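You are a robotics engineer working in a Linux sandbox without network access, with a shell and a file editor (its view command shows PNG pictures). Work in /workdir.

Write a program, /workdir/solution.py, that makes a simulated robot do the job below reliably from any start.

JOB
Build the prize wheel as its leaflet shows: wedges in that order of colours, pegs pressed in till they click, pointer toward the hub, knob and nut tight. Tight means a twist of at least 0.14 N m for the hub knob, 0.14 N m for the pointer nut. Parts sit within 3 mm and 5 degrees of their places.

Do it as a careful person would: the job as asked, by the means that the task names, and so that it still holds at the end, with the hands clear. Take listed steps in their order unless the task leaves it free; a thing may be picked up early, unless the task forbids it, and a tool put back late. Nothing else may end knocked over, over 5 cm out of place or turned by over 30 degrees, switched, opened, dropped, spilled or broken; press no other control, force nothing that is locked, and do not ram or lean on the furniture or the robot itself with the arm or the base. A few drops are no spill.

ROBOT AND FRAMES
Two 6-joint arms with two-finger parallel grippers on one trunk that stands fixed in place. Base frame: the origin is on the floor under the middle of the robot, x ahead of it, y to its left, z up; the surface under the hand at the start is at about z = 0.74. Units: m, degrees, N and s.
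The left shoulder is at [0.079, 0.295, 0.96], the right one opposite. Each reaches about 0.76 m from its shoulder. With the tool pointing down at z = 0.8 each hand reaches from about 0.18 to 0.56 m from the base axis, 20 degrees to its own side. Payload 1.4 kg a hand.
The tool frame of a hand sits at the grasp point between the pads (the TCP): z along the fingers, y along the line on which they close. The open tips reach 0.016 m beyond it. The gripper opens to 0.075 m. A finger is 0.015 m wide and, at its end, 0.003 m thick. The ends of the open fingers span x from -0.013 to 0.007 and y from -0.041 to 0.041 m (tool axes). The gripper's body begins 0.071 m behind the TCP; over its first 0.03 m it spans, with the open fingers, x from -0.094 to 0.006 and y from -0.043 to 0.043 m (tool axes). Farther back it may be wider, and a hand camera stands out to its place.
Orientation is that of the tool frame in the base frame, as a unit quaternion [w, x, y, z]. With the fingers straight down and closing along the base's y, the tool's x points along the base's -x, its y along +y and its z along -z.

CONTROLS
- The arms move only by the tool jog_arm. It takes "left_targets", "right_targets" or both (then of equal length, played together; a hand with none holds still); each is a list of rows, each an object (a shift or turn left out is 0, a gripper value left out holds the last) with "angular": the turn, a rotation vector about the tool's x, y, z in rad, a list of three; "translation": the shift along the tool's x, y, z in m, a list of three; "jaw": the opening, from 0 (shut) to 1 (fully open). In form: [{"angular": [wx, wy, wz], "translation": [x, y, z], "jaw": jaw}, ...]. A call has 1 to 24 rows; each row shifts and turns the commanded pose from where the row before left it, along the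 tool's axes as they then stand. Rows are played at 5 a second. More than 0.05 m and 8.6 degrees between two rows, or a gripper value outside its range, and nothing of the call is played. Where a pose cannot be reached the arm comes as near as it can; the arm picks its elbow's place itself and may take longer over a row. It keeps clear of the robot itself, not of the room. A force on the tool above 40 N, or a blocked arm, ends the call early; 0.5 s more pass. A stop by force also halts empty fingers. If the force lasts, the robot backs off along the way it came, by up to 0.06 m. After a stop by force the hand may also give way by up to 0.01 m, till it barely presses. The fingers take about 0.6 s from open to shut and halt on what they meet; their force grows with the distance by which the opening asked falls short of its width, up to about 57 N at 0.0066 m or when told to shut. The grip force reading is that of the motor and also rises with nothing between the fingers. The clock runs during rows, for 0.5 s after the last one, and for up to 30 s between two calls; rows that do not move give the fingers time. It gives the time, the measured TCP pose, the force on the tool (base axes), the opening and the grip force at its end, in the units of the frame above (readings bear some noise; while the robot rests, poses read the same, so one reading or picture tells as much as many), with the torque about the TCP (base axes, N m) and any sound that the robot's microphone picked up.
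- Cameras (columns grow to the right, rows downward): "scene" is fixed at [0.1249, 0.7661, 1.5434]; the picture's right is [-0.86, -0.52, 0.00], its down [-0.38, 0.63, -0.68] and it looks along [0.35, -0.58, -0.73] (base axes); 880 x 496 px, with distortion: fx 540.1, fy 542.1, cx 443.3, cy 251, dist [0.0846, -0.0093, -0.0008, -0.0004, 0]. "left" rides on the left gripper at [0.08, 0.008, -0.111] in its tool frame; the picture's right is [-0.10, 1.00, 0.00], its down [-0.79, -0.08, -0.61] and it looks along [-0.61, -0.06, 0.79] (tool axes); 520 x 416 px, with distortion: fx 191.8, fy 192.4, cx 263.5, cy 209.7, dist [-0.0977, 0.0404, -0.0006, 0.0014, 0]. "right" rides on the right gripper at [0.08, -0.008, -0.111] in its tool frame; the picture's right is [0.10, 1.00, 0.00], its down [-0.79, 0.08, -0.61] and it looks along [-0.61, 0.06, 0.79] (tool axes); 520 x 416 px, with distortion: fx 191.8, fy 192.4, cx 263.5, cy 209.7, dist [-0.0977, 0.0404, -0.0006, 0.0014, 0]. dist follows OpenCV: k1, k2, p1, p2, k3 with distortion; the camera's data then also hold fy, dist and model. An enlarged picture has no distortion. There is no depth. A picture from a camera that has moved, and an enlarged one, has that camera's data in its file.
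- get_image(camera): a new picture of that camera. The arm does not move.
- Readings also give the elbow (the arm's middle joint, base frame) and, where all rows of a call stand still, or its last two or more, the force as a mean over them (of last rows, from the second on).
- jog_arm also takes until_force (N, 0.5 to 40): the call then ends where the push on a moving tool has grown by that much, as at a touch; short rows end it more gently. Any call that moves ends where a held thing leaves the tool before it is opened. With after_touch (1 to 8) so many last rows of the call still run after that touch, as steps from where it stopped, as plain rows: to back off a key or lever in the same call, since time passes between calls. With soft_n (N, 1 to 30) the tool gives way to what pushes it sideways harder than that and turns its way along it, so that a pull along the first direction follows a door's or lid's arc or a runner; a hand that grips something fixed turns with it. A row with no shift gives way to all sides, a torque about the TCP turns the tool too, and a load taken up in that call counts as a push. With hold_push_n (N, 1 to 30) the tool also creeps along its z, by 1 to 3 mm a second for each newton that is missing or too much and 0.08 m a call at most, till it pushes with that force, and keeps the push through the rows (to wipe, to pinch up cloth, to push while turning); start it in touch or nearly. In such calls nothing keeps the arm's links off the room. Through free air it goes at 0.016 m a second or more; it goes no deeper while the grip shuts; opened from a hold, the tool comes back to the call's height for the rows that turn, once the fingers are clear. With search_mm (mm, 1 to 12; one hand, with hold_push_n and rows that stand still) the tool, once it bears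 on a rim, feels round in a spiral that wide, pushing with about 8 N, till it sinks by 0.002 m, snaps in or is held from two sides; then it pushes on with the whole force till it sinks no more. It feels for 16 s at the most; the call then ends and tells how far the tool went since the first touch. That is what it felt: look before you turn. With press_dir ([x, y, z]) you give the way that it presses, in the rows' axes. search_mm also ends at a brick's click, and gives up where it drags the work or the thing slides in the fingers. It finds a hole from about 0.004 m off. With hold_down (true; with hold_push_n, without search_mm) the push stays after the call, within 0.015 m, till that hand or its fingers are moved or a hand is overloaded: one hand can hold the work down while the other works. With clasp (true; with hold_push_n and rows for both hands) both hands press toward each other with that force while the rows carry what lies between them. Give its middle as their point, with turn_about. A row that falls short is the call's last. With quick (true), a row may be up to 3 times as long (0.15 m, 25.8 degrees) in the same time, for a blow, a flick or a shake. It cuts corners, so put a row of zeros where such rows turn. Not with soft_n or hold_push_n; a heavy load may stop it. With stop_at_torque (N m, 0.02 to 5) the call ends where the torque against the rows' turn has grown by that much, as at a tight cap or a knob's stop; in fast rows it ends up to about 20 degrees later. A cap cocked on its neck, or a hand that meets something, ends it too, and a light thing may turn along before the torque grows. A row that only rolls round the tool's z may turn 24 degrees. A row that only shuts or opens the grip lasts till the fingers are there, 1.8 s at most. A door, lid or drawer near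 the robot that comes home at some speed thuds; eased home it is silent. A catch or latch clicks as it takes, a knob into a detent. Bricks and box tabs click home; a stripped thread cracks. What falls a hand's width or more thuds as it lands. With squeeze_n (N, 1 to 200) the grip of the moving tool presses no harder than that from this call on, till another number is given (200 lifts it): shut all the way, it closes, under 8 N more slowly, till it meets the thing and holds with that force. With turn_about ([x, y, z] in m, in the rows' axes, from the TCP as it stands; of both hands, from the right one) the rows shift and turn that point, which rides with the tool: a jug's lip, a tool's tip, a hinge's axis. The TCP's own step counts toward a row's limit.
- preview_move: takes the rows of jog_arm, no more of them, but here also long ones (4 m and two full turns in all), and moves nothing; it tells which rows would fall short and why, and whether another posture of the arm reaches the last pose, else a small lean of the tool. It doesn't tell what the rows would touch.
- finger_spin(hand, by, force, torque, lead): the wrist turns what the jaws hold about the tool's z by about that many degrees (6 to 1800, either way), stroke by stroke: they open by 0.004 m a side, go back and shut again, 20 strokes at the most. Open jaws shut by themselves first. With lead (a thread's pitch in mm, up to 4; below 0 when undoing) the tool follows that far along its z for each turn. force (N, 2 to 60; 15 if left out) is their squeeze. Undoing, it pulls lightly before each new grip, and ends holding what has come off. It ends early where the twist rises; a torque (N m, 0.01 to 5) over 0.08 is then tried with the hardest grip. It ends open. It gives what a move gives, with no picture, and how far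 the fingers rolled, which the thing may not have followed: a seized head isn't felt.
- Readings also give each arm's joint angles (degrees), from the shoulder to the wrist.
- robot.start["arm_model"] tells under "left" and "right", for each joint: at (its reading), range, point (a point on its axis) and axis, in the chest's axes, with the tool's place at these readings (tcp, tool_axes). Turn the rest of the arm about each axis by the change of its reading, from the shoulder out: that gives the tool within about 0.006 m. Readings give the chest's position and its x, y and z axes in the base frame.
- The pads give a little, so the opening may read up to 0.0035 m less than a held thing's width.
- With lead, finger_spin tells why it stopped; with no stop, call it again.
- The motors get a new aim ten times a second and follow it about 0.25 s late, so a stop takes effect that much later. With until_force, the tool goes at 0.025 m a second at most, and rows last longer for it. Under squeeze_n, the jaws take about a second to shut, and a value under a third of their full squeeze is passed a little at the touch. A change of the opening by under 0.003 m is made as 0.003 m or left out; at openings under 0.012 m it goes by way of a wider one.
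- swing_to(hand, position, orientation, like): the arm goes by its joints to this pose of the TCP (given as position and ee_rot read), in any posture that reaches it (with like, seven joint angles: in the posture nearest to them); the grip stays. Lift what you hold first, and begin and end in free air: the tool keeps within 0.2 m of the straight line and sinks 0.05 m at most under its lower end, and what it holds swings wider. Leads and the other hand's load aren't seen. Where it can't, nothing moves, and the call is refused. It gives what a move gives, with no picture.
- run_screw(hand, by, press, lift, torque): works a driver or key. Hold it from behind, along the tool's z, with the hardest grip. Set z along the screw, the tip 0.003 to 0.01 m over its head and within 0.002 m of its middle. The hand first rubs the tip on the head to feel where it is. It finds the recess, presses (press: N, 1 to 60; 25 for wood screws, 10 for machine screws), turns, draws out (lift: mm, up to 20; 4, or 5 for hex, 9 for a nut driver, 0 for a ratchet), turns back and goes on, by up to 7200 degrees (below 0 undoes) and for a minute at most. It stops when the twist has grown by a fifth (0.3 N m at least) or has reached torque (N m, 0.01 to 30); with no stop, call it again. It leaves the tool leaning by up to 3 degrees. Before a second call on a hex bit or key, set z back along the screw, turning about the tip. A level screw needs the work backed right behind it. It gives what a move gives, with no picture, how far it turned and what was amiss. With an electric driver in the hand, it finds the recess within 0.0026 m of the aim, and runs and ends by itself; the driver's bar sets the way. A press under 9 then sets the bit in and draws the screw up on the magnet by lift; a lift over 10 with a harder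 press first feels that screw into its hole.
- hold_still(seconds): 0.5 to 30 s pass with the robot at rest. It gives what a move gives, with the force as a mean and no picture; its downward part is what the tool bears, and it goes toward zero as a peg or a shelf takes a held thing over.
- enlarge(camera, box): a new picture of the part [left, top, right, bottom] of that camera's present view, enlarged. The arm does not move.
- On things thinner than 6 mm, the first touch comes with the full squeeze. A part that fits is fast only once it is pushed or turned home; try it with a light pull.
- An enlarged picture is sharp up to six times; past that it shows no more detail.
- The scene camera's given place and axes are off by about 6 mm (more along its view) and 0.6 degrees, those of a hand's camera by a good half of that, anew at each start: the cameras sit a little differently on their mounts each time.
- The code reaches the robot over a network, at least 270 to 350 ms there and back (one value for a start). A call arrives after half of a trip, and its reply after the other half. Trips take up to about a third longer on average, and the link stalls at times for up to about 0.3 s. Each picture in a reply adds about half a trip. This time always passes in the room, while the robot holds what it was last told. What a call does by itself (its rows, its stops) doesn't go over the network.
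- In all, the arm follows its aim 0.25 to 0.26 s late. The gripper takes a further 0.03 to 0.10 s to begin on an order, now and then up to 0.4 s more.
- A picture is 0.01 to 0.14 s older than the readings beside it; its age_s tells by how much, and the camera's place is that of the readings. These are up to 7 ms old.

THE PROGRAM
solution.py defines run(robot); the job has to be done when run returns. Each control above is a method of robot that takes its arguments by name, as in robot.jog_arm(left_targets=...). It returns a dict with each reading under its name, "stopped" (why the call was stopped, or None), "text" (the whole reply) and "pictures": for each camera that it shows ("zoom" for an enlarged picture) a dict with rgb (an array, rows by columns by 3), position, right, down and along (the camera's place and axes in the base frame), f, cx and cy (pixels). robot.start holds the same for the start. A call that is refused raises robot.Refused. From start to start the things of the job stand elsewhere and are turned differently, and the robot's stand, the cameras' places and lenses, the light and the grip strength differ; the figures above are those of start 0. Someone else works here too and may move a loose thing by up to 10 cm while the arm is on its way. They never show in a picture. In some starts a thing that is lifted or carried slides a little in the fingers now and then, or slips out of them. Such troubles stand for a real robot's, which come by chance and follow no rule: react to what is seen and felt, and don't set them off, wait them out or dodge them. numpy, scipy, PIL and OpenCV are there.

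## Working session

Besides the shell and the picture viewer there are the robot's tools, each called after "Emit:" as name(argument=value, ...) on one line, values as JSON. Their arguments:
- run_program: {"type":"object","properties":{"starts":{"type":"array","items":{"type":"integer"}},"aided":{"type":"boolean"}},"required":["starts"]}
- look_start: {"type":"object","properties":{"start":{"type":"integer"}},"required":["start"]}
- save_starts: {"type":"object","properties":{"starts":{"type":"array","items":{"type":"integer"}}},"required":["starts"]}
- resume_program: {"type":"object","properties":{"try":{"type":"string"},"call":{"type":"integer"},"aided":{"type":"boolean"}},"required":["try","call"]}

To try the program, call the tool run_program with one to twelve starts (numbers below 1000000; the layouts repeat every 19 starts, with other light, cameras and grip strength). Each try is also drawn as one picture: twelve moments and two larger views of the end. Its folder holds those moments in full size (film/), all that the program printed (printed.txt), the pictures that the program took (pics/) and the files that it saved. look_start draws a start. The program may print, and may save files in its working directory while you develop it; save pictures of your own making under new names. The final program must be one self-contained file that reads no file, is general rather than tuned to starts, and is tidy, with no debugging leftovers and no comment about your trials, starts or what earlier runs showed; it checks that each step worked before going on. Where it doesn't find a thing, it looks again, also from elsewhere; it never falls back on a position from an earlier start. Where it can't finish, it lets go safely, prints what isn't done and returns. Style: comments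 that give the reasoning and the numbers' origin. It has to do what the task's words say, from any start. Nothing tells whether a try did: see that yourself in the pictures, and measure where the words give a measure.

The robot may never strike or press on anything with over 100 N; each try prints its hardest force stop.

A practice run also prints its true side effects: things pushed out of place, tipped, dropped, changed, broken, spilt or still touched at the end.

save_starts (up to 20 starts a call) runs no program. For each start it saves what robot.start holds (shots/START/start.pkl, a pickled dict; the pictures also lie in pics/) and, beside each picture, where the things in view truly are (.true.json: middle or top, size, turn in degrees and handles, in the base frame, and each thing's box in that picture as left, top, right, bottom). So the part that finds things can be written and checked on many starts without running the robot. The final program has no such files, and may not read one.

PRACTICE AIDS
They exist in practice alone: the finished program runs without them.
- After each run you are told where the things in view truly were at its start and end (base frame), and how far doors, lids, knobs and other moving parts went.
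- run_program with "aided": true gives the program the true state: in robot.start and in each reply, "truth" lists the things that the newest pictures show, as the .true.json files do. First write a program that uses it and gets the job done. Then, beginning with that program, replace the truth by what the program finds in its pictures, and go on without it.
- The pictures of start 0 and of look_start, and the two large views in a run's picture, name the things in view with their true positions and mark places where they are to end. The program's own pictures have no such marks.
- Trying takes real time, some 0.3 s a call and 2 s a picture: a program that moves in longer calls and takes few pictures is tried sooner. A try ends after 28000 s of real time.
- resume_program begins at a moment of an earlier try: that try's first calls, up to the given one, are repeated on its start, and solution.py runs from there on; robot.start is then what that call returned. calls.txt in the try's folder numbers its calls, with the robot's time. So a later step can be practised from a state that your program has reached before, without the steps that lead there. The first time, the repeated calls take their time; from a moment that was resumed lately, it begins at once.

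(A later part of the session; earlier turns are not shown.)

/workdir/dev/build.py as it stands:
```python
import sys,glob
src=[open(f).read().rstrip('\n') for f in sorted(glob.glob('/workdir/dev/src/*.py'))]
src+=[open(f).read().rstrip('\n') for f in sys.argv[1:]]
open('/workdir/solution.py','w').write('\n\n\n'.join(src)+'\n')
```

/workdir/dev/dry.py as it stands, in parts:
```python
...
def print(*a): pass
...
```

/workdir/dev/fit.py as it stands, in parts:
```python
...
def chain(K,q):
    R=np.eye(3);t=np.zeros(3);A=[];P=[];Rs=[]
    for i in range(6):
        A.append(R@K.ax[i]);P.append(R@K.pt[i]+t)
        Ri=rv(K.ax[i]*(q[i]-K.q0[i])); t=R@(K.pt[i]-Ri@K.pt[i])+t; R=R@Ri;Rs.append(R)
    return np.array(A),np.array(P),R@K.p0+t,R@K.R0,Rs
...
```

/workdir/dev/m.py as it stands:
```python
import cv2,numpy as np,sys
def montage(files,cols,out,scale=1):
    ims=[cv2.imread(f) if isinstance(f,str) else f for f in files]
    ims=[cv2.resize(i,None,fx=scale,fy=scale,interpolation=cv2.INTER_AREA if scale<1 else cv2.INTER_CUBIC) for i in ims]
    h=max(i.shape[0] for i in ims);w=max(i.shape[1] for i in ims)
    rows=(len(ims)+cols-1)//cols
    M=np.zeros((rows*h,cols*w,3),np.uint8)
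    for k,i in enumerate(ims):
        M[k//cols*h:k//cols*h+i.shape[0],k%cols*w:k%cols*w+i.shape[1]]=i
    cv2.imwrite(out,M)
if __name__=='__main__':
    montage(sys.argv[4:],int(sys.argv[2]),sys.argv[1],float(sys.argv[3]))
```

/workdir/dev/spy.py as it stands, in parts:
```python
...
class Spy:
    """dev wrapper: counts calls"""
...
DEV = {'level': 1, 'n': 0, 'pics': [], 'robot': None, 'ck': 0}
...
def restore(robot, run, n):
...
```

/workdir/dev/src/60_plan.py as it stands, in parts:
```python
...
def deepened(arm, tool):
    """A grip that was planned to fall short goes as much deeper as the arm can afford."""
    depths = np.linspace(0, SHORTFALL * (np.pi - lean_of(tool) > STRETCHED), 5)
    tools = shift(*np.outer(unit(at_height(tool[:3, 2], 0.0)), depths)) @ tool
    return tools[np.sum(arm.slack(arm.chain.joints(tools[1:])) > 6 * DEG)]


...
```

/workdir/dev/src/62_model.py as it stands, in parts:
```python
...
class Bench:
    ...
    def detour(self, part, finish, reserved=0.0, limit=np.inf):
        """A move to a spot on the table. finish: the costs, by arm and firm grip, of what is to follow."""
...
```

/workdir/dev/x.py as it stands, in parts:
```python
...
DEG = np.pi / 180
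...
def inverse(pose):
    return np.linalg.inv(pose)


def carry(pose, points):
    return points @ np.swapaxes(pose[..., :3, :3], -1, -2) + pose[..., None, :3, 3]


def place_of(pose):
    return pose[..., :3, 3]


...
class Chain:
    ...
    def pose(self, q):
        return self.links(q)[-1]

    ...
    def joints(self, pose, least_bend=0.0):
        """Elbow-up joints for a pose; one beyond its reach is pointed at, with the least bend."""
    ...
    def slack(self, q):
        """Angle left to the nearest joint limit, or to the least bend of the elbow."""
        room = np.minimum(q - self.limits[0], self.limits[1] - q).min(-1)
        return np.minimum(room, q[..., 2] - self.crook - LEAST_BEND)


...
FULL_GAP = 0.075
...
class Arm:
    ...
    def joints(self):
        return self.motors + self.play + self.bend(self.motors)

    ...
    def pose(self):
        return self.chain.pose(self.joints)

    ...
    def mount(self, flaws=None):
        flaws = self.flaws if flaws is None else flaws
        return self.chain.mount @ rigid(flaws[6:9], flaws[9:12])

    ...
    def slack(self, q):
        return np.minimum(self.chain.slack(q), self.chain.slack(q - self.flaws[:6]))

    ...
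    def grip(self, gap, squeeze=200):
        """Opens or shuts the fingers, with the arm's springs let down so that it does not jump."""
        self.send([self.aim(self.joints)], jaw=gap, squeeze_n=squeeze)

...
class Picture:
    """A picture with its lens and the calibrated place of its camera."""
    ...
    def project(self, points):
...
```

```bash
cd /workdir; sed -n 1,252p dev/src/20_arm.py
```

```text
# ---------------------------------------------------------------------------------------------
# One arm: where it truly is, and how to get it somewhere in spite of its friction
# ---------------------------------------------------------------------------------------------

# Joint properties, heading to roll, measured on this robot by slow ramps and by pressing on the table.
STIFFNESS = np.array([80.0, 80, 80, 10, 10, 10])                      # N m per rad
DRAG = np.array([0.2, 0.75, 0.55, 0.38, 0.4, 0.38]) * DEG           # lag behind a steady command
BACKLASH = np.array([0.135, 0.025, 0.01, 0.02, 0.04, 0.035]) * DEG    # half the play the motor misses
# Unknown at each start: six joint zeros, the camera's turn and shift on its mount, two wrist sags.
FLAW_SPREAD = np.r_[[1.5 * DEG] * 6, [0.5 * DEG] * 3, [3 * MM] * 3, [0.2 * DEG] * 2]
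SAG = np.array([0.5, 0.75]) * DEG          # droop of wrist pitch and swing with the hand held level
FULL_GAP = 0.075
ROW_GRAIN = np.array([[0.01 * DEG], [0.1 * MM]])
# Just enough to break each joint loose; shoulder and elbow go opposite ways, which moves the hand least.
# The heading joint is left out: after a shake there is no telling where it stands within its play.
SHAKE = np.outer(np.r_[np.linspace(2, 0.5, 11) * (-1) ** np.arange(11), 0], [0, 1, -0.7, -0.45, 0.45, 0.4]) * DEG


class Arm:
    """Keeps the commanded pose, the motor angles and the calibration of one arm."""

    def __init__(self, robot, side):
        self.robot, self.side = robot, side
        self.chain = Chain(robot.start, side)
        self.lens = robot.start["pictures"][side]
        self.flaws = np.zeros(len(FLAW_SPREAD))
        self.play = np.zeros(6)      # where the links stand within their backlash
        self.trim = np.zeros(6)      # learnt turn and shift by which the hand sags under its command
        self.tip = np.zeros(3)       # the point of the hand, or of its load, that has to be exact
        self.motors = None
        self.table_shade = None
        self.heard = ""
        self.shunned = []            # joint angles at which something went wrong
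        self.take_reading(robot.start)
        self.command = self.read_pose

    def take_reading(self, reply):
        value = {key[len(self.side) + 1:]: v for key, v in reply.items() if key.startswith(self.side)}
        self.reply, self.gap = reply, value["finger_gap"]
        self.heard += reply.get("heard") or ""
        if reply.get("heard") or reply.get("stopped"): note('HEARD/STOP', reply.get("heard"), reply.get("stopped"))  # dev
        self.moment = np.array(value["moment"])
        self.force = np.array(value["contact_force"])  # dev
        self.read_pose = shift(*value["position"])
        self.read_pose[:3, :3] = Rotation.from_quat(np.roll(value["ee_rot"], -1)).as_matrix()
        self.read_pose = self.chain.seat @ self.read_pose
        # Angles, position and orientation are each rounded; weighted together they are finer.
        q = self.chain.signed(value["joint angles"])
        pose = self.chain.pose(q)
        weight = 1 / np.r_[[0.05 * DEG] * 3, [0.1 * MM] * 3, [0.04 * DEG] * 6]
        system = np.vstack([self.chain.jacobian(q, place_of(pose)), np.eye(6)])
        misfit = np.r_[difference(self.read_pose, pose), np.zeros(6)]
        q = q + np.linalg.lstsq(system * weight[:, None], misfit * weight, rcond=None)[0]
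        if self.motors is not None:
            self.play = np.clip(self.play - (q - self.motors), -BACKLASH, BACKLASH)
        self.motors = q

    def bend(self, q, flaws=None):
        """True joint angles less the motors' readings, backlash apart."""
        flaws = self.flaws if flaws is None else flaws
        pitch = q[1] + q[2] + q[3]
        lever = np.array([np.sin(pitch), np.cos(pitch) * np.sin(q[4])])
        return flaws[:6] + np.r_[0, 0, 0, (SAG + flaws[12:]) * lever, 0]

    @property
    def joints(self):
        return self.motors + self.play + self.bend(self.motors)

    @property
    def pose(self):
        return self.chain.pose(self.joints)

    @property
    def berth(self):
        """Where the hand waits, out of the other one's way."""
        side = np.sign(self.chain.base[1])
        return hand_pose([0.25, 0.42 * side, 0.25], 0.3 * side, 0.0)

    def mount(self, flaws=None):
        flaws = self.flaws if flaws is None else flaws
        return self.chain.mount @ rigid(flaws[6:9], flaws[9:12])

    def reseat(self, correction):
        self.chain.seat, self.command = correction @ self.chain.seat, correction @ self.command

    def slack(self, q):
        return np.minimum(self.chain.slack(q), self.chain.slack(q - self.flaws[:6]))

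    def aim(self, q, way=0.0):
        """The command that leaves the true joints at q when they arrive moving this way (-1 to 1)."""
        return q - self.bend(q) + way * (DRAG + BACKLASH) - (1 - np.abs(way)) * self.play

    def send(self, commands, jaw=None, **options):
        """Plays commanded joint angles, a row each (more where the step is too long for one)."""
        rows, last = [], self.command
        for pose in self.chain.pose(np.array(commands)):
            step = difference(nudged(pose, self.trim), last)
            count = int(max(length(step[3:]) / 0.048, length(step[:3]) / (8.3 * DEG))) + 1
            for _ in range(count):
                # The robot rounds each row to 0.01 degrees and 0.1 mm, which would add up unnoticed.
                angular, translation = np.round(step.reshape(2, 3) @ last[:3, :3] / count / ROW_GRAIN) * ROW_GRAIN
                rows.append({"angular": angular.tolist(), "translation": translation.tolist()})
                last = last @ rigid(angular, translation)
        if jaw is not None:    # a row that does nothing but move the fingers lasts till they are there
            rows += [{}] * ("squeeze_n" in options)
            rows[-1 if "squeeze_n" in options else 0]["jaw"] = float(np.clip(jaw / FULL_GAP, 0, 1))
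        for first in range(0, len(rows), 24):
            self.take_reading(self.robot.jog_arm(**{self.side + "_targets": rows[first:first + 24]},
                                                 **options))
            if self.reply["stopped"] or "out of reach" in self.reply["text"]:
                note('TEXT', [line for line in self.reply["text"].splitlines() if not line.startswith(("left_", "right_", "chest"))])  # dev
                self.command = self.read_pose
                why = self.reply["stopped"] or "out of reach"
                raise Trouble(f"the {self.side} arm was stopped at {self.reply['t']:.0f} s: {why}")
        self.command = last

    def line(self, start, end, stride):
        """Joint angles along the straight line between two tool poses, held within the limits."""
        step = difference(end, start)
        shares = np.linspace(0, 1, int(max(length(step[3:]), 0.2 * length(step[:3])) / stride) + 2)
        q = self.chain.joints(np.array([nudged(start, step * share) for share in shares[1:]]), LEAST_BEND)
        return np.clip(q, *(self.chain.limits + [[3 * DEG], [-3 * DEG]]))

    def sweep(self, waypoints, jaw=None):
        """Through these true joint angles at travelling speed."""
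        commands = [self.aim(self.joints)]
        for q in waypoints:
            commands += list(self.chain.steps(commands[-1], self.aim(q), 40 * MM))
        # The last row is split and repeated, so that the arm is at rest when the call ends.
        commands[-1:] = [0.3 * commands[-2] + 0.7 * commands[-1], commands[-1], commands[-1]]
        self.send(commands[1:], jaw)

    def spare_heading(self, path):
        """The same places for the tip, with the heading joint left where it is if the wrist can
        make up for that. Its play is 2 mm at the hand, and does no harm as long as it rests."""
        stay = self.joints[0] - path[:, :1]
        if np.abs(stay).max() > 0.7 * DEG:
            return path
        effect = self.chain.jacobian(path[-1], carry(self.chain.pose(path[-1]), self.tip[None])[0])
        effect[:3] *= 0.01
        return path + stay * np.r_[1, -np.linalg.lstsq(effect[:, 1:], effect[:, 0], rcond=None)[0]]

    def give(self, push):
        """How far the joints yield when the tip pushes down with this force."""
        return -push * self.chain.jacobian(self.joints, carry(self.pose, self.tip[None])[0])[5] / STIFFNESS

    def glide(self, pose, stride=7 * MM, push=0.0, **options):
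        """Along a straight line; each command leads its joint by as much as friction holds it back."""
        path = np.vstack([self.joints, self.spare_heading(self.line(self.pose, pose, stride))])
        path[1:] += self.give(push)
        way = np.clip((path[-1] - path[0]) / (0.5 * DEG), -1, 1)
        path = [*path[1:-1], *(path[-1] + share * (path[-2] - path[-1]) for share in (0.5, 0.2, 0))]
        self.send([self.aim(q, way) for q in path], **options)
        note('  glide', way, (path[-1] - self.joints) / DEG, level=2)  # dev

    def follow(self, poses, push=0.0):
        """Through tool poses a row apart, on a curve along which joints may change their direction."""
        path = self.chain.joints(poses)
        way = np.clip(np.gradient(path, axis=0) / (0.08 * DEG), -1, 1)
        self.send([self.aim(q + self.give(push), w) for q, w in zip(path, way)])

    def settle(self, pose, tolerance, arc=UP):
        """Brings the tip over its place, or onto the arc that leads down to it. Stuck joints move only
        in jumps of some 3 mm, but a fading shake leaves each within 0.2 degrees of where its motor pulls it."""
        for gain in (0.85, 0.6, 0.4, 0.4, 0.3, 0.3):
            q = self.spare_heading(self.chain.joints(pose, LEAST_BEND)[None])[0]
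            self.send(self.aim(q, np.eye(6)[0] * np.sign(np.round(q[0] - self.joints[0], 4))) + SHAKE)
            sag = difference(self.chain.pose(np.r_[(self.joints[0] + q[0]) / 2, q[1:]]), self.pose)
            limit = np.repeat([4 * DEG, 25 * MM], 3)
            self.trim = np.clip(self.trim + gain * sag, -limit, limit)
            miss = (carry(self.pose, self.tip[None]) - carry(pose, self.tip[None]))[0]
            note('settle', miss / MM, 'trim', self.trim[:3] / DEG, self.trim[3:] / MM, level=1 + (tolerance > .005))  # dev
            if length(miss - miss[2] * arc) < tolerance and abs(miss[2]) < 2.2 * MM + tolerance:
                return

    def grip(self, gap, squeeze=200):
        """Opens or shuts the fingers, with the arm's springs let down so that it does not jump."""
        self.send([self.aim(self.joints)], jaw=gap, squeeze_n=squeeze)

    def picture(self, around=None):
        """The whole view, or an enlargement of the part of it that holds these points."""
        if around is None:
            raw = self.robot.get_image(camera=self.side)["pictures"][self.side]
        else:
            pixels = Picture(self.lens, self.pose @ self.mount()).project(around)
            size = np.array(self.lens["rgb"].shape[1::-1])
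            low, high = np.clip([pixels.min(0), pixels.max(0)], 0, size)
            # Past six times an enlargement shows no more detail.
            half = size / 2 * np.clip(((high - low) / size).max(), 1 / 6, 1)
            middle = np.clip((low + high) / 2, half, size - half)
            box = [int(v) for v in np.r_[middle - half, middle + half]]
            raw = self.robot.enlarge(camera=self.side, box=box)["pictures"]["zoom"]
        picture = Picture(raw, None)
        picture.arm, picture.play, picture.gap = self, self.play, self.gap
        picture.motors = self.chain.joints(self.chain.seat @ camera_pose(raw) @ inverse(self.chain.mount))
        picture.locate()
        return picture


class Picture:
    """A picture with its lens and the calibrated place of its camera."""

    def __init__(self, raw, pose):
        self.rgb, self.pose = np.asarray(raw["rgb"]), pose
        self.focal = np.array([raw["f"], raw.get("fy", raw["f"])])
        self.centre = np.array([raw["cx"], raw["cy"]]) - 0.5    # OpenCV counts from pixel middles
        self.distortion = np.array(raw.get("dist", np.zeros(5)), float)
        self.size = np.array(self.rgb.shape[1::-1])

    def locate(self, extra=0.0):
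        self.joints = self.motors + self.play + self.arm.bend(self.motors) + extra
        self.tool = self.arm.chain.pose(self.joints)
        self.pose = self.tool @ self.arm.mount()

    @property
    def hand(self):
        return hand_shape(round(self.gap / MM))

    def slopes(self):
        """Along columns and rows, of each colour; the root evens out dark and bright parts."""
        tone = cv2.GaussianBlur(np.sqrt(self.rgb.astype(np.float32) + 8), (0, 0), 0.9)
        return [cv2.Sobel(tone, cv2.CV_32F, 1 - k, k, scale=1 / 8) for k in (0, 1)]

    def labels(self):
        return colour_labels(self)

    def project(self, points):
        local = (points - place_of(self.pose)) @ self.pose[:3, :3]
        flat = local[..., :2] / np.maximum(local[..., 2:], 1e-3)
        if self.distortion.any():
            k1, k2, p1, p2, _ = self.distortion
            flat = np.clip(flat, -3, 3)
            x, y = flat[..., 0], flat[..., 1]
            r2 = x * x + y * y
            radial = 1 + k1 * r2 + k2 * r2 * r2
            flat = np.stack([x * radial + 2 * p1 * x * y + p2 * (r2 + 2 * x * x),
                             y * radial + p1 * (r2 + 2 * y * y) + 2 * p2 * x * y], -1)
        return flat * self.focal + self.centre

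    def undistort(self, pixels):
        flat = ((np.asarray(pixels, float) - self.centre) / self.focal).reshape(-1, 1, 2)
        until = (cv2.TERM_CRITERIA_COUNT, 30, 0)
        return cv2.undistortPointsIter(flat, np.eye(3), self.distortion, None, None, until)[:, 0]

    def rays(self, pixels):
        flat = self.undistort(pixels)
        return unit(np.c_[flat, np.ones(len(flat))]) @ self.pose[:3, :3].T

    def shows(self, pixels, border=2):
        return ((pixels >= border) & (pixels <= self.size - 1 - border)).all(-1)
```

```bash
cd /workdir; cat > dev/x8.py <<'E'
def main(robot):
    robot = DEV['robot'] = Spy(robot)
    gap = robot.start['left_finger_gap']; ims = []
    for g in [gap, .04, .03, .024, .018, .014, .011, .007]:
        robot.jog_arm(left_targets=[{'jaw': g / FULL_GAP}])
        r = robot.enlarge(camera='left', box=[200, 180, 320, 276])
        ims.append(r['pictures']['zoom']['rgb'])
        print(g, [(o['centre'], o.get('yaw'), o.get('tilt')) for o in (robot.truth['things'] if isinstance(robot.truth, dict) else robot.truth) if 'peg' in o['name'] and o['centre'][0] > .7])
    cv2.imwrite('steps.png', np.vstack([np.hstack(ims[:4]), np.hstack(ims[4:])])[:, :, ::-1])
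E
python3 dev/build.py dev/spy.py dev/x8.py; cat > dev/t.py <<'E'
exec(open('dev/lib.py').read())
def note(*a,**k): pass
class Rb: start=None; Refused=KeyError
def st(run,n):
    J=restore(Rb,run,n)
    for p in J.bench.parts.values(): p.__dict__.setdefault('put_at',[])
    return J,J.bench
for run in ['057_start135','057_start173','057_start237']:
    n=max(int(f[:-4]) for f in os.listdir(f'runs/{run}/ck'))
    J,B=st(run,n);p=B.parts['peg 6'];L=B.detour(p,np.zeros((2,1,len(p.rest.firm.widths))))
    T=p.pose@L.grip.approach;D=deepened(L.arm,T);a=L.arm
    print(run,L.grip.span,'slack',a.slack(a.chain.joints(T))/DEG,'deep',(place_of(D)-place_of(T))*1000,a.slack(a.chain.joints(D))/DEG,a.chain.joints(D)/DEG, a.flaws[:6]/DEG)
    print(carry(inverse(D)@p.pose,np.array([[0,0,0],[0,0,.022],[0,0,.037]]))*1000, 'tool in picture', Picture(a.lens,a.mount()).project(np.array([[0,0,.012]])))
E
python3 dev/t.py
```

```text
057_start135 0.039429853009633364 slack 12.748392221459849 deep [ 3.756 -1.377  0.   ] 8.255894753927787 [-11.307  82.406  34.005  14.678   6.878   5.548] [-1.744  0.656 -0.07  -2.793 -0.385 -3.153]
[[  6.759 -12.379   8.366]
 [ -3.75    2.342  20.89 ]
 [-10.915  12.379  29.429]] tool in picture [[262.791 192.22 ]]
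057_start173 0.039429853009633364 slack 12.09472819313601 deep [ 3.777 -1.317  0.   ] 7.436207801182526 [-11.559  82.76   33.202  15.216   6.022   4.768] [-1.887  0.727 -0.388 -2.552 -0.374 -3.56 ]
[[  6.759 -12.379   8.366]
 [ -3.75    2.342  20.89 ]
 [-10.915  12.379  29.429]] tool in picture [[262.316 192.426]]
057_start237 0.037 slack 15.627909803274553 deep [3.725 1.457 0.   ] 11.646978947004445 [15.639 80.329 37.402 13.285 -4.589 -3.448] [ 0.057  0.515 -0.009  2.937 -0.306  2.   ]
[[  3.654 -18.5    12.066]
 [  3.654   3.5    12.066]
 [  3.654  18.5    12.066]] tool in picture [[262.124 195.134]]
```

Emit:
resume_program(try="057_start135", call=64, aided=true)

```text
start 135: the program ran to its end; ended at 169 s after 16 calls; force stops 0; side effects: pw peg2 is still touched; picture: runs/058_start135/film.png
truly, at the start (base frame, m): wheel stand middle [0.59, 0.069, 0.79], turned -90.0 degrees; thrust bearing middle [0.48, 0.167, 0.746], turned 168.0 degrees; wheel disc middle [0.669, 0.304, 0.756], turned -95.0 degrees; prize wedge middle [0.613, -0.101, 0.746], turned 124.0 degrees; prize wedge middle [0.386, -0.237, 0.746], turned -22.0 degrees; prize wedge middle [0.532, -0.228, 0.746], turned -74.0 degrees; prize wedge middle [0.388, -0.131, 0.746], turned -75.0 degrees; prize wedge middle [0.655, -0.215, 0.746], turned 27.0 degrees; prize wedge middle [0.448, 0.038, 0.746], turned -88.0 degrees; hub collar middle [0.401, 0.096, 0.745], turned -2.0 degrees; pointer post middle [0.423, -0.058, 0.77], turned -167.0 degrees; pointer middle [0.509, 0.362, 0.745], turned -165.0 degrees; wheel peg middle [0.446, 0.553, 0.747], turned 62.0 degrees; wheel peg middle [0.497, 0.493, 0.747], turned 109.0 degrees; wheel peg middle [0.733, 0.167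, 0.747], turned -63.0 degrees; wheel peg middle [0.547, 0.299, 0.747], turned 83.0 degrees
truly, at the end (base frame, m): wheel stand middle [0.59, 0.069, 0.79], turned -90.0 degrees; thrust bearing middle [0.48, 0.167, 0.746], turned 168.0 degrees; wheel disc middle [0.669, 0.304, 0.756], turned -95.0 degrees; prize wedge middle [0.613, -0.101, 0.746], turned 124.0 degrees; prize wedge middle [0.386, -0.237, 0.746], turned -22.0 degrees; prize wedge middle [0.532, -0.228, 0.746], turned -74.0 degrees; prize wedge middle [0.388, -0.131, 0.746], turned -75.0 degrees; prize wedge middle [0.655, -0.215, 0.746], turned 27.0 degrees; prize wedge middle [0.448, 0.038, 0.746], turned -88.0 degrees; hub collar middle [0.401, 0.096, 0.745], turned -2.0 degrees; pointer post middle [0.423, -0.058, 0.77], turned -167.0 degrees; pointer middle [0.509, 0.362, 0.745], turned -165.0 degrees; wheel peg middle [0.446, 0.553, 0.747], turned 62.0 degrees; wheel peg middle [0.497, 0.493, 0.747], turned 109.0 degrees; wheel peg middle [0.743, 0.165, 0.747], turned 75.0 degrees; wheel peg middle [0.547, 0.299, 0.747], turned 83.0 degrees
0.0472 [([0.733, 0.167, 0.747], -63.0, 91)]
0.04 [([0.733, 0.167, 0.747], -63.0, 91)]
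0.03 [([0.733, 0.167, 0.747], -63.0, 91)]
0.024 [([0.735, 0.169, 0.747], -69.0, 91)]
0.018 [([0.736, 0.17, 0.747], -71.0, 91)]
0.014 [([0.737, 0.171, 0.747], -76.0, 91)]
0.011 [([0.737, 0.171, 0.747], -78.0, 90)]
0.007 [([0.743, 0.165, 0.747], 75.0, 91)]
```

View /workdir/runs/058_start135/steps.png

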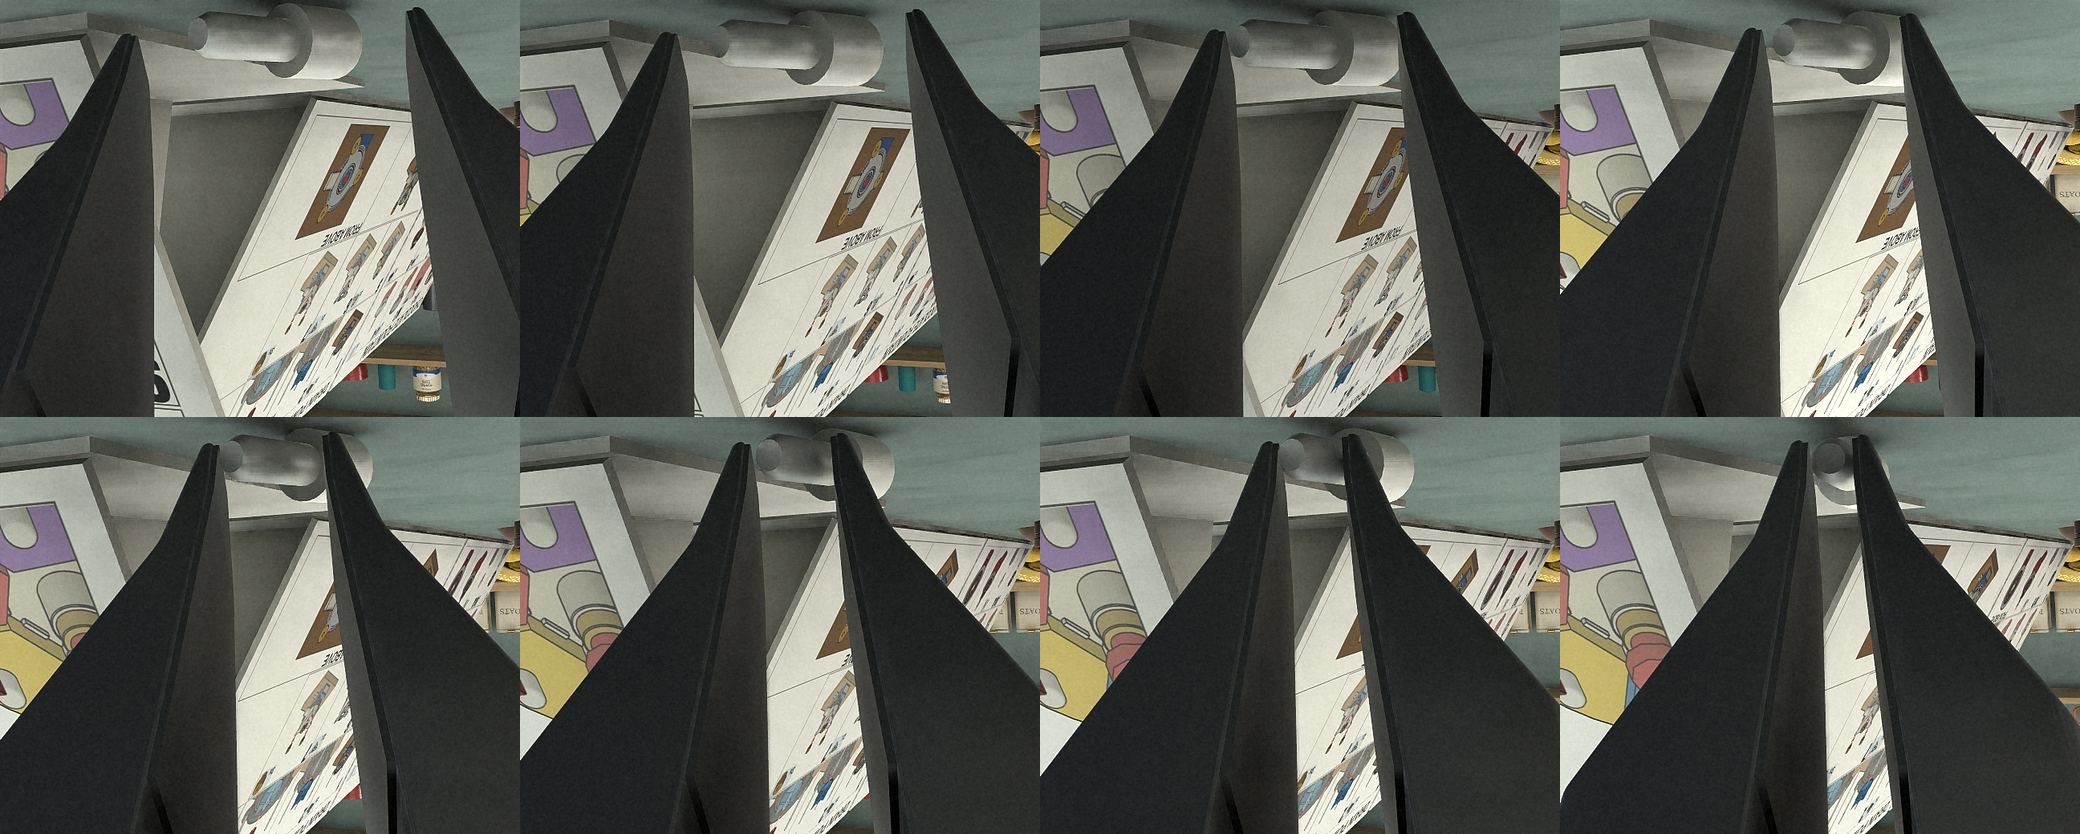

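```bash
cd /workdir; cat > dev/x8.py <<'E'
def main(robot):
    robot = DEV['robot'] = Spy(robot)
    gap = robot.start['right_finger_gap']; ims = []
    for g in [gap, .047, .043, .04, .036, .033]:
        robot.jog_arm(right_targets=[{'jaw': g / FULL_GAP}])
        r = robot.enlarge(camera='right', box=[200, 155, 320, 251])
        ims.append(r['pictures']['zoom']['rgb'])
        print(g, r['right_finger_gap'] if 'right_finger_gap' in r else '', [(o['centre'], o.get('yaw'), o.get('tilt')) for o in (robot.truth['things'] if isinstance(robot.truth, dict) else robot.truth) if 'peg' in o['name'] and o['centre'][0] > .7])
    cv2.imwrite('steps.png', np.vstack([np.hstack(ims[:3]), np.hstack(ims[3:])])[:, :, ::-1])
E
python3 dev/build.py dev/spy.py dev/x8.py
```

```text
(no output)
```

Emit:
resume_program(try="057_start237", call=237, aided=true)

```text
start 237: the program ran to its end; ended at 623 s after 12 calls; force stops 0; side effects: pw peg5 is still touched; picture: runs/059_start237/film.png
truly, at the start (base frame, m): wheel stand middle [0.64, -0.081, 0.79], turned -90.0 degrees; thrust bearing middle [0.737, -0.155, 0.746], turned 175.0 degrees; wheel disc middle [0.691, 0.161, 0.756], turned 62.0 degrees; prize wedge middle [0.666, -0.26, 0.746], turned -170.0 degrees; prize wedge middle [0.474, -0.348, 0.746], turned 4.0 degrees; prize wedge middle [0.583, -0.373, 0.746], turned 165.0 degrees; prize wedge middle [0.489, -0.23, 0.746], turned 58.0 degrees; prize wedge middle [0.677, -0.386, 0.746], turned 179.0 degrees; prize wedge middle [0.581, -0.258, 0.746], turned -179.0 degrees; hub collar middle [0.408, -0.218, 0.745], turned 104.0 degrees; pointer post middle [0.437, -0.075, 0.77], turned 151.0 degrees; pointer middle [0.519, 0.091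, 0.745], turned -94.0 degrees; wheel peg middle [0.424, 0.283, 0.747], turned 160.0 degrees; wheel peg middle [0.495, -0.075, 0.747], turned -67.0 degrees; wheel peg middle [0.489, 0.216, 0.747], turned 24.0 degrees; wheel peg middle [0.532, 0.177, 0.747], turned 152.0 degrees
truly, at the end (base frame, m): wheel stand middle [0.462, -0.153, 0.79], turned -85.0 degrees; thrust bearing middle [0.737, -0.155, 0.746], turned 175.0 degrees; wheel disc middle [0.691, 0.161, 0.756], turned 62.0 degrees; prize wedge middle [0.666, -0.26, 0.746], turned -170.0 degrees; prize wedge middle [0.474, -0.348, 0.746], turned 4.0 degrees; prize wedge middle [0.583, -0.373, 0.746], turned 165.0 degrees; prize wedge middle [0.55, 0.283, 0.746], turned 60.0 degrees; prize wedge middle [0.677, -0.386, 0.746], turned 179.0 degrees; prize wedge middle [0.581, -0.258, 0.746], turned -179.0 degrees; hub collar middle [0.522, -0.301, 0.745], turned 103.0 degrees; pointer post middle [0.455, -0.281, 0.77], turned 143.0 degrees; pointer middle [0.519, 0.091, 0.745], turned -94.0 degrees; wheel peg middle [0.424, 0.283, 0.747], turned 160.0 degrees; wheel peg middle [0.489, 0.361, 0.747], turned 9.0 degrees; wheel peg middle [0.489, 0.216, 0.747], turned 24.0 degrees; wheel peg middle [0.532, 0.177, 0.747], turned 152.0 degrees
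0.0445  []
0.047  []
0.043  []
0.04  []
0.036  []
0.033  []
```

View /workdir/runs/059_start237/steps.png

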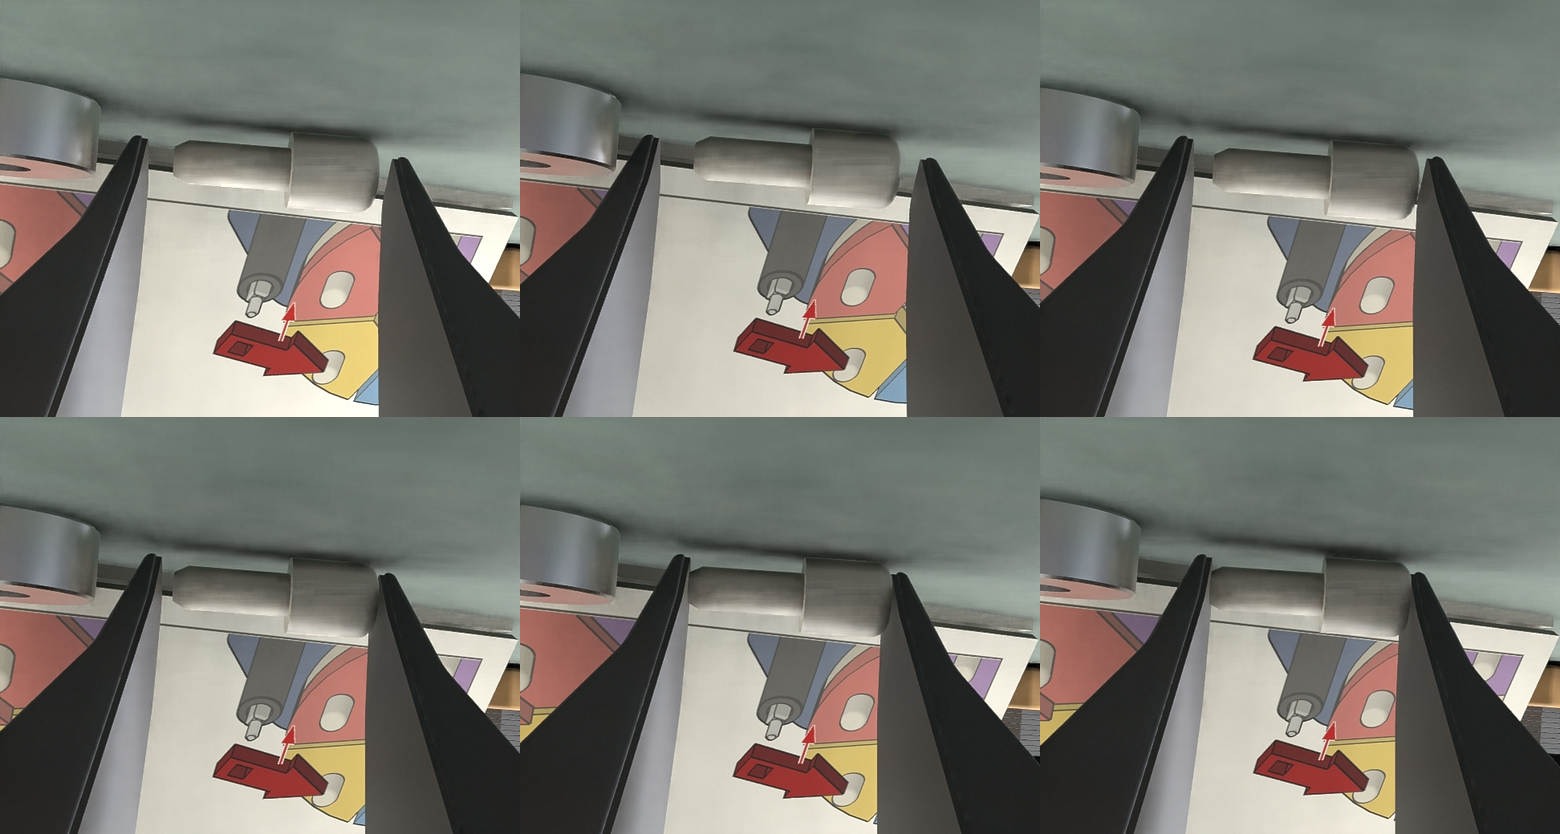

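```bash
cd /workdir; cat > dev/x8.py <<'E'
def main(robot):
    robot = DEV['robot'] = Spy(robot)
    side, w = ('right', .037) if robot.start['t'] > 400 else ('left', .008)
    gap = robot.start[side + '_finger_gap']
    rows = [{'jaw': float(g / FULL_GAP)} for g in np.arange(gap - .0032, max(w - .002, .011), -.0032)]
    r = robot.jog_arm(**{side + '_targets': rows}, squeeze_n=35); print(r['t'], r[side + '_finger_gap'], len(rows))
    r = robot.jog_arm(**{side + '_targets': [{'jaw': 0}]}, squeeze_n=35); print(r['t'], r[side + '_finger_gap'])
    r = robot.jog_arm(**{side + '_targets': [{'translation': [-.006, 0, -.005]}] * 3}); print(r['t'], r[side + '_finger_gap'])
    r = robot.enlarge(camera=side, box=[200, 155, 320, 251])
    cv2.imwrite('steps.png', r['pictures']['zoom']['rgb'][:, :, ::-1])
E
python3 dev/build.py dev/spy.py dev/x8.py
```

```text
(no output)
```

Emit:
resume_program(try="057_start237", call=237)

```text
start 237: the program ran to its end; ended at 618 s after 4 calls; force stops 0; side effects: pw peg5 is still touched; picture: runs/060_start237/film.png
truly, at the start (base frame, m): wheel stand middle [0.64, -0.081, 0.79], turned -90.0 degrees; thrust bearing middle [0.737, -0.155, 0.746], turned 175.0 degrees; wheel disc middle [0.691, 0.161, 0.756], turned 62.0 degrees; prize wedge middle [0.666, -0.26, 0.746], turned -170.0 degrees; prize wedge middle [0.474, -0.348, 0.746], turned 4.0 degrees; prize wedge middle [0.583, -0.373, 0.746], turned 165.0 degrees; prize wedge middle [0.489, -0.23, 0.746], turned 58.0 degrees; prize wedge middle [0.677, -0.386, 0.746], turned 179.0 degrees; prize wedge middle [0.581, -0.258, 0.746], turned -179.0 degrees; hub collar middle [0.408, -0.218, 0.745], turned 104.0 degrees; pointer post middle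 [0.437, -0.075, 0.77], turned 151.0 degrees; pointer middle [0.519, 0.091, 0.745], turned -94.0 degrees; wheel peg middle [0.424, 0.283, 0.747], turned 160.0 degrees; wheel peg middle [0.495, -0.075, 0.747], turned -67.0 degrees; wheel peg middle [0.489, 0.216, 0.747], turned 24.0 degrees; wheel peg middle [0.532, 0.177, 0.747], turned 152.0 degrees
truly, at the end (base frame, m): wheel stand middle [0.462, -0.153, 0.79], turned -85.0 degrees; thrust bearing middle [0.737, -0.155, 0.746], turned 175.0 degrees; wheel disc middle [0.691, 0.161, 0.756], turned 62.0 degrees; prize wedge middle [0.666, -0.26, 0.746], turned -170.0 degrees; prize wedge middle [0.474, -0.348, 0.746], turned 4.0 degrees; prize wedge middle [0.583, -0.373, 0.746], turned 165.0 degrees; prize wedge middle [0.55, 0.283, 0.746], turned 60.0 degrees; prize wedge middle [0.677, -0.386, 0.746], turned 179.0 degrees; prize wedge middle [0.581, -0.258, 0.746], turned -179.0 degrees; hub collar middle [0.522, -0.301, 0.745], turned 103.0 degrees; pointer post middle [0.455, -0.281, 0.77], turned 143.0 degrees; pointer middle [0.519, 0.091, 0.745], turned -94.0 degrees; wheel peg middle [0.424, 0.283, 0.747], turned 160.0 degrees; wheel peg middle [0.489, 0.361, 0.747], turned 9.0 degrees; wheel peg middle [0.489, 0.216, 0.747], turned 24.0 degrees; wheel peg middle [0.532, 0.177, 0.747], turned 152.0 degrees
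614.1 0.0376 2
615.8 0.0357
617.2 0.0357
```

Emit:
resume_program(try="057_start135", call=64)

```text
start 135: the program ran to its end; ended at 161 s after 4 calls; force stops 0; side effects: pw peg2 is still touched; picture: runs/061_start135/film.png
truly, at the start (base frame, m): wheel stand middle [0.59, 0.069, 0.79], turned -90.0 degrees; thrust bearing middle [0.48, 0.167, 0.746], turned 168.0 degrees; wheel disc middle [0.669, 0.304, 0.756], turned -95.0 degrees; prize wedge middle [0.613, -0.101, 0.746], turned 124.0 degrees; prize wedge middle [0.386, -0.237, 0.746], turned -22.0 degrees; prize wedge middle [0.532, -0.228, 0.746], turned -74.0 degrees; prize wedge middle [0.388, -0.131, 0.746], turned -75.0 degrees; prize wedge middle [0.655, -0.215, 0.746], turned 27.0 degrees; prize wedge middle [0.448, 0.038, 0.746], turned -88.0 degrees; hub collar middle [0.401, 0.096, 0.745], turned -2.0 degrees; pointer post middle [0.423, -0.058, 0.77], turned -167.0 degrees; pointer middle [0.509, 0.362, 0.745], turned -165.0 degrees; wheel peg middle [0.446, 0.553, 0.747], turned 62.0 degrees; wheel peg middle [0.497, 0.493, 0.747], turned 109.0 degrees; wheel peg middle [0.733, 0.167, 0.747], turned -63.0 degrees; wheel peg middle [0.547, 0.299, 0.747], turned 83.0 degrees
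truly, at the end (base frame, m): wheel stand middle [0.59, 0.069, 0.79], turned -90.0 degrees; thrust bearing middle [0.48, 0.167, 0.746], turned 168.0 degrees; wheel disc middle [0.669, 0.304, 0.756], turned -95.0 degrees; prize wedge middle [0.613, -0.101, 0.746], turned 124.0 degrees; prize wedge middle [0.386, -0.237, 0.746], turned -22.0 degrees; prize wedge middle [0.532, -0.228, 0.746], turned -74.0 degrees; prize wedge middle [0.388, -0.131, 0.746], turned -75.0 degrees; prize wedge middle [0.655, -0.215, 0.746], turned 27.0 degrees; prize wedge middle [0.448, 0.038, 0.746], turned -88.0 degrees; hub collar middle [0.401, 0.096, 0.745], turned -2.0 degrees; pointer post middle [0.423, -0.058, 0.77], turned -167.0 degrees; pointer middle [0.509, 0.362, 0.745], turned -165.0 degrees; wheel peg middle [0.446, 0.553, 0.747], turned 62.0 degrees; wheel peg middle [0.497, 0.493, 0.747], turned 109.0 degrees; wheel peg middle [0.736, 0.165, 0.755], turned -116.0 degrees; wheel peg middle [0.547, 0.299, 0.747], turned 83.0 degrees
157.2 0.0119 11
158.6 0.0068
160.1 0.0068
```

Emit:
resume_program(try="057_start173", call=66)

```text
start 173: the program ran to its end; ended at 169 s after 4 calls; force stops 0; side effects: pw peg2 is still touched; picture: runs/062_start173/film.png
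truly, at the start (base frame, m): wheel stand middle [0.59, 0.069, 0.79], turned -90.0 degrees; thrust bearing middle [0.48, 0.167, 0.746], turned 168.0 degrees; wheel disc middle [0.669, 0.304, 0.756], turned -95.0 degrees; prize wedge middle [0.613, -0.101, 0.746], turned 124.0 degrees; prize wedge middle [0.386, -0.237, 0.746], turned -22.0 degrees; prize wedge middle [0.532, -0.228, 0.746], turned -74.0 degrees; prize wedge middle [0.388, -0.131, 0.746], turned -75.0 degrees; prize wedge middle [0.655, -0.215, 0.746], turned 27.0 degrees; prize wedge middle [0.448, 0.038, 0.746], turned -88.0 degrees; hub collar middle [0.401, 0.096, 0.745], turned -2.0 degrees; pointer post middle [0.423, -0.058, 0.77], turned -167.0 degrees; pointer middle [0.509, 0.362, 0.745], turned -165.0 degrees; wheel peg middle [0.446, 0.553, 0.747], turned 62.0 degrees; wheel peg middle [0.497, 0.493, 0.747], turned 109.0 degrees; wheel peg middle [0.733, 0.167, 0.747], turned -63.0 degrees; wheel peg middle [0.547, 0.299, 0.747], turned 83.0 degrees
truly, at the end (base frame, m): wheel stand middle [0.59, 0.069, 0.79], turned -90.0 degrees; thrust bearing middle [0.48, 0.167, 0.746], turned 168.0 degrees; wheel disc middle [0.669, 0.304, 0.756], turned -95.0 degrees; prize wedge middle [0.613, -0.101, 0.746], turned 124.0 degrees; prize wedge middle [0.386, -0.237, 0.746], turned -22.0 degrees; prize wedge middle [0.532, -0.228, 0.746], turned -74.0 degrees; prize wedge middle [0.388, -0.131, 0.746], turned -75.0 degrees; prize wedge middle [0.655, -0.215, 0.746], turned 27.0 degrees; prize wedge middle [0.448, 0.038, 0.746], turned -88.0 degrees; hub collar middle [0.401, 0.096, 0.745], turned -2.0 degrees; pointer post middle [0.423, -0.058, 0.77], turned -167.0 degrees; pointer middle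 [0.509, 0.362, 0.745], turned -165.0 degrees; wheel peg middle [0.446, 0.553, 0.747], turned 62.0 degrees; wheel peg middle [0.497, 0.493, 0.747], turned 109.0 degrees; wheel peg middle [0.734, 0.164, 0.75], turned 105.0 degrees; wheel peg middle [0.547, 0.299, 0.747], turned 83.0 degrees
165.2 0.0119 11
166.5 0.0065
168.0 0.0065
```

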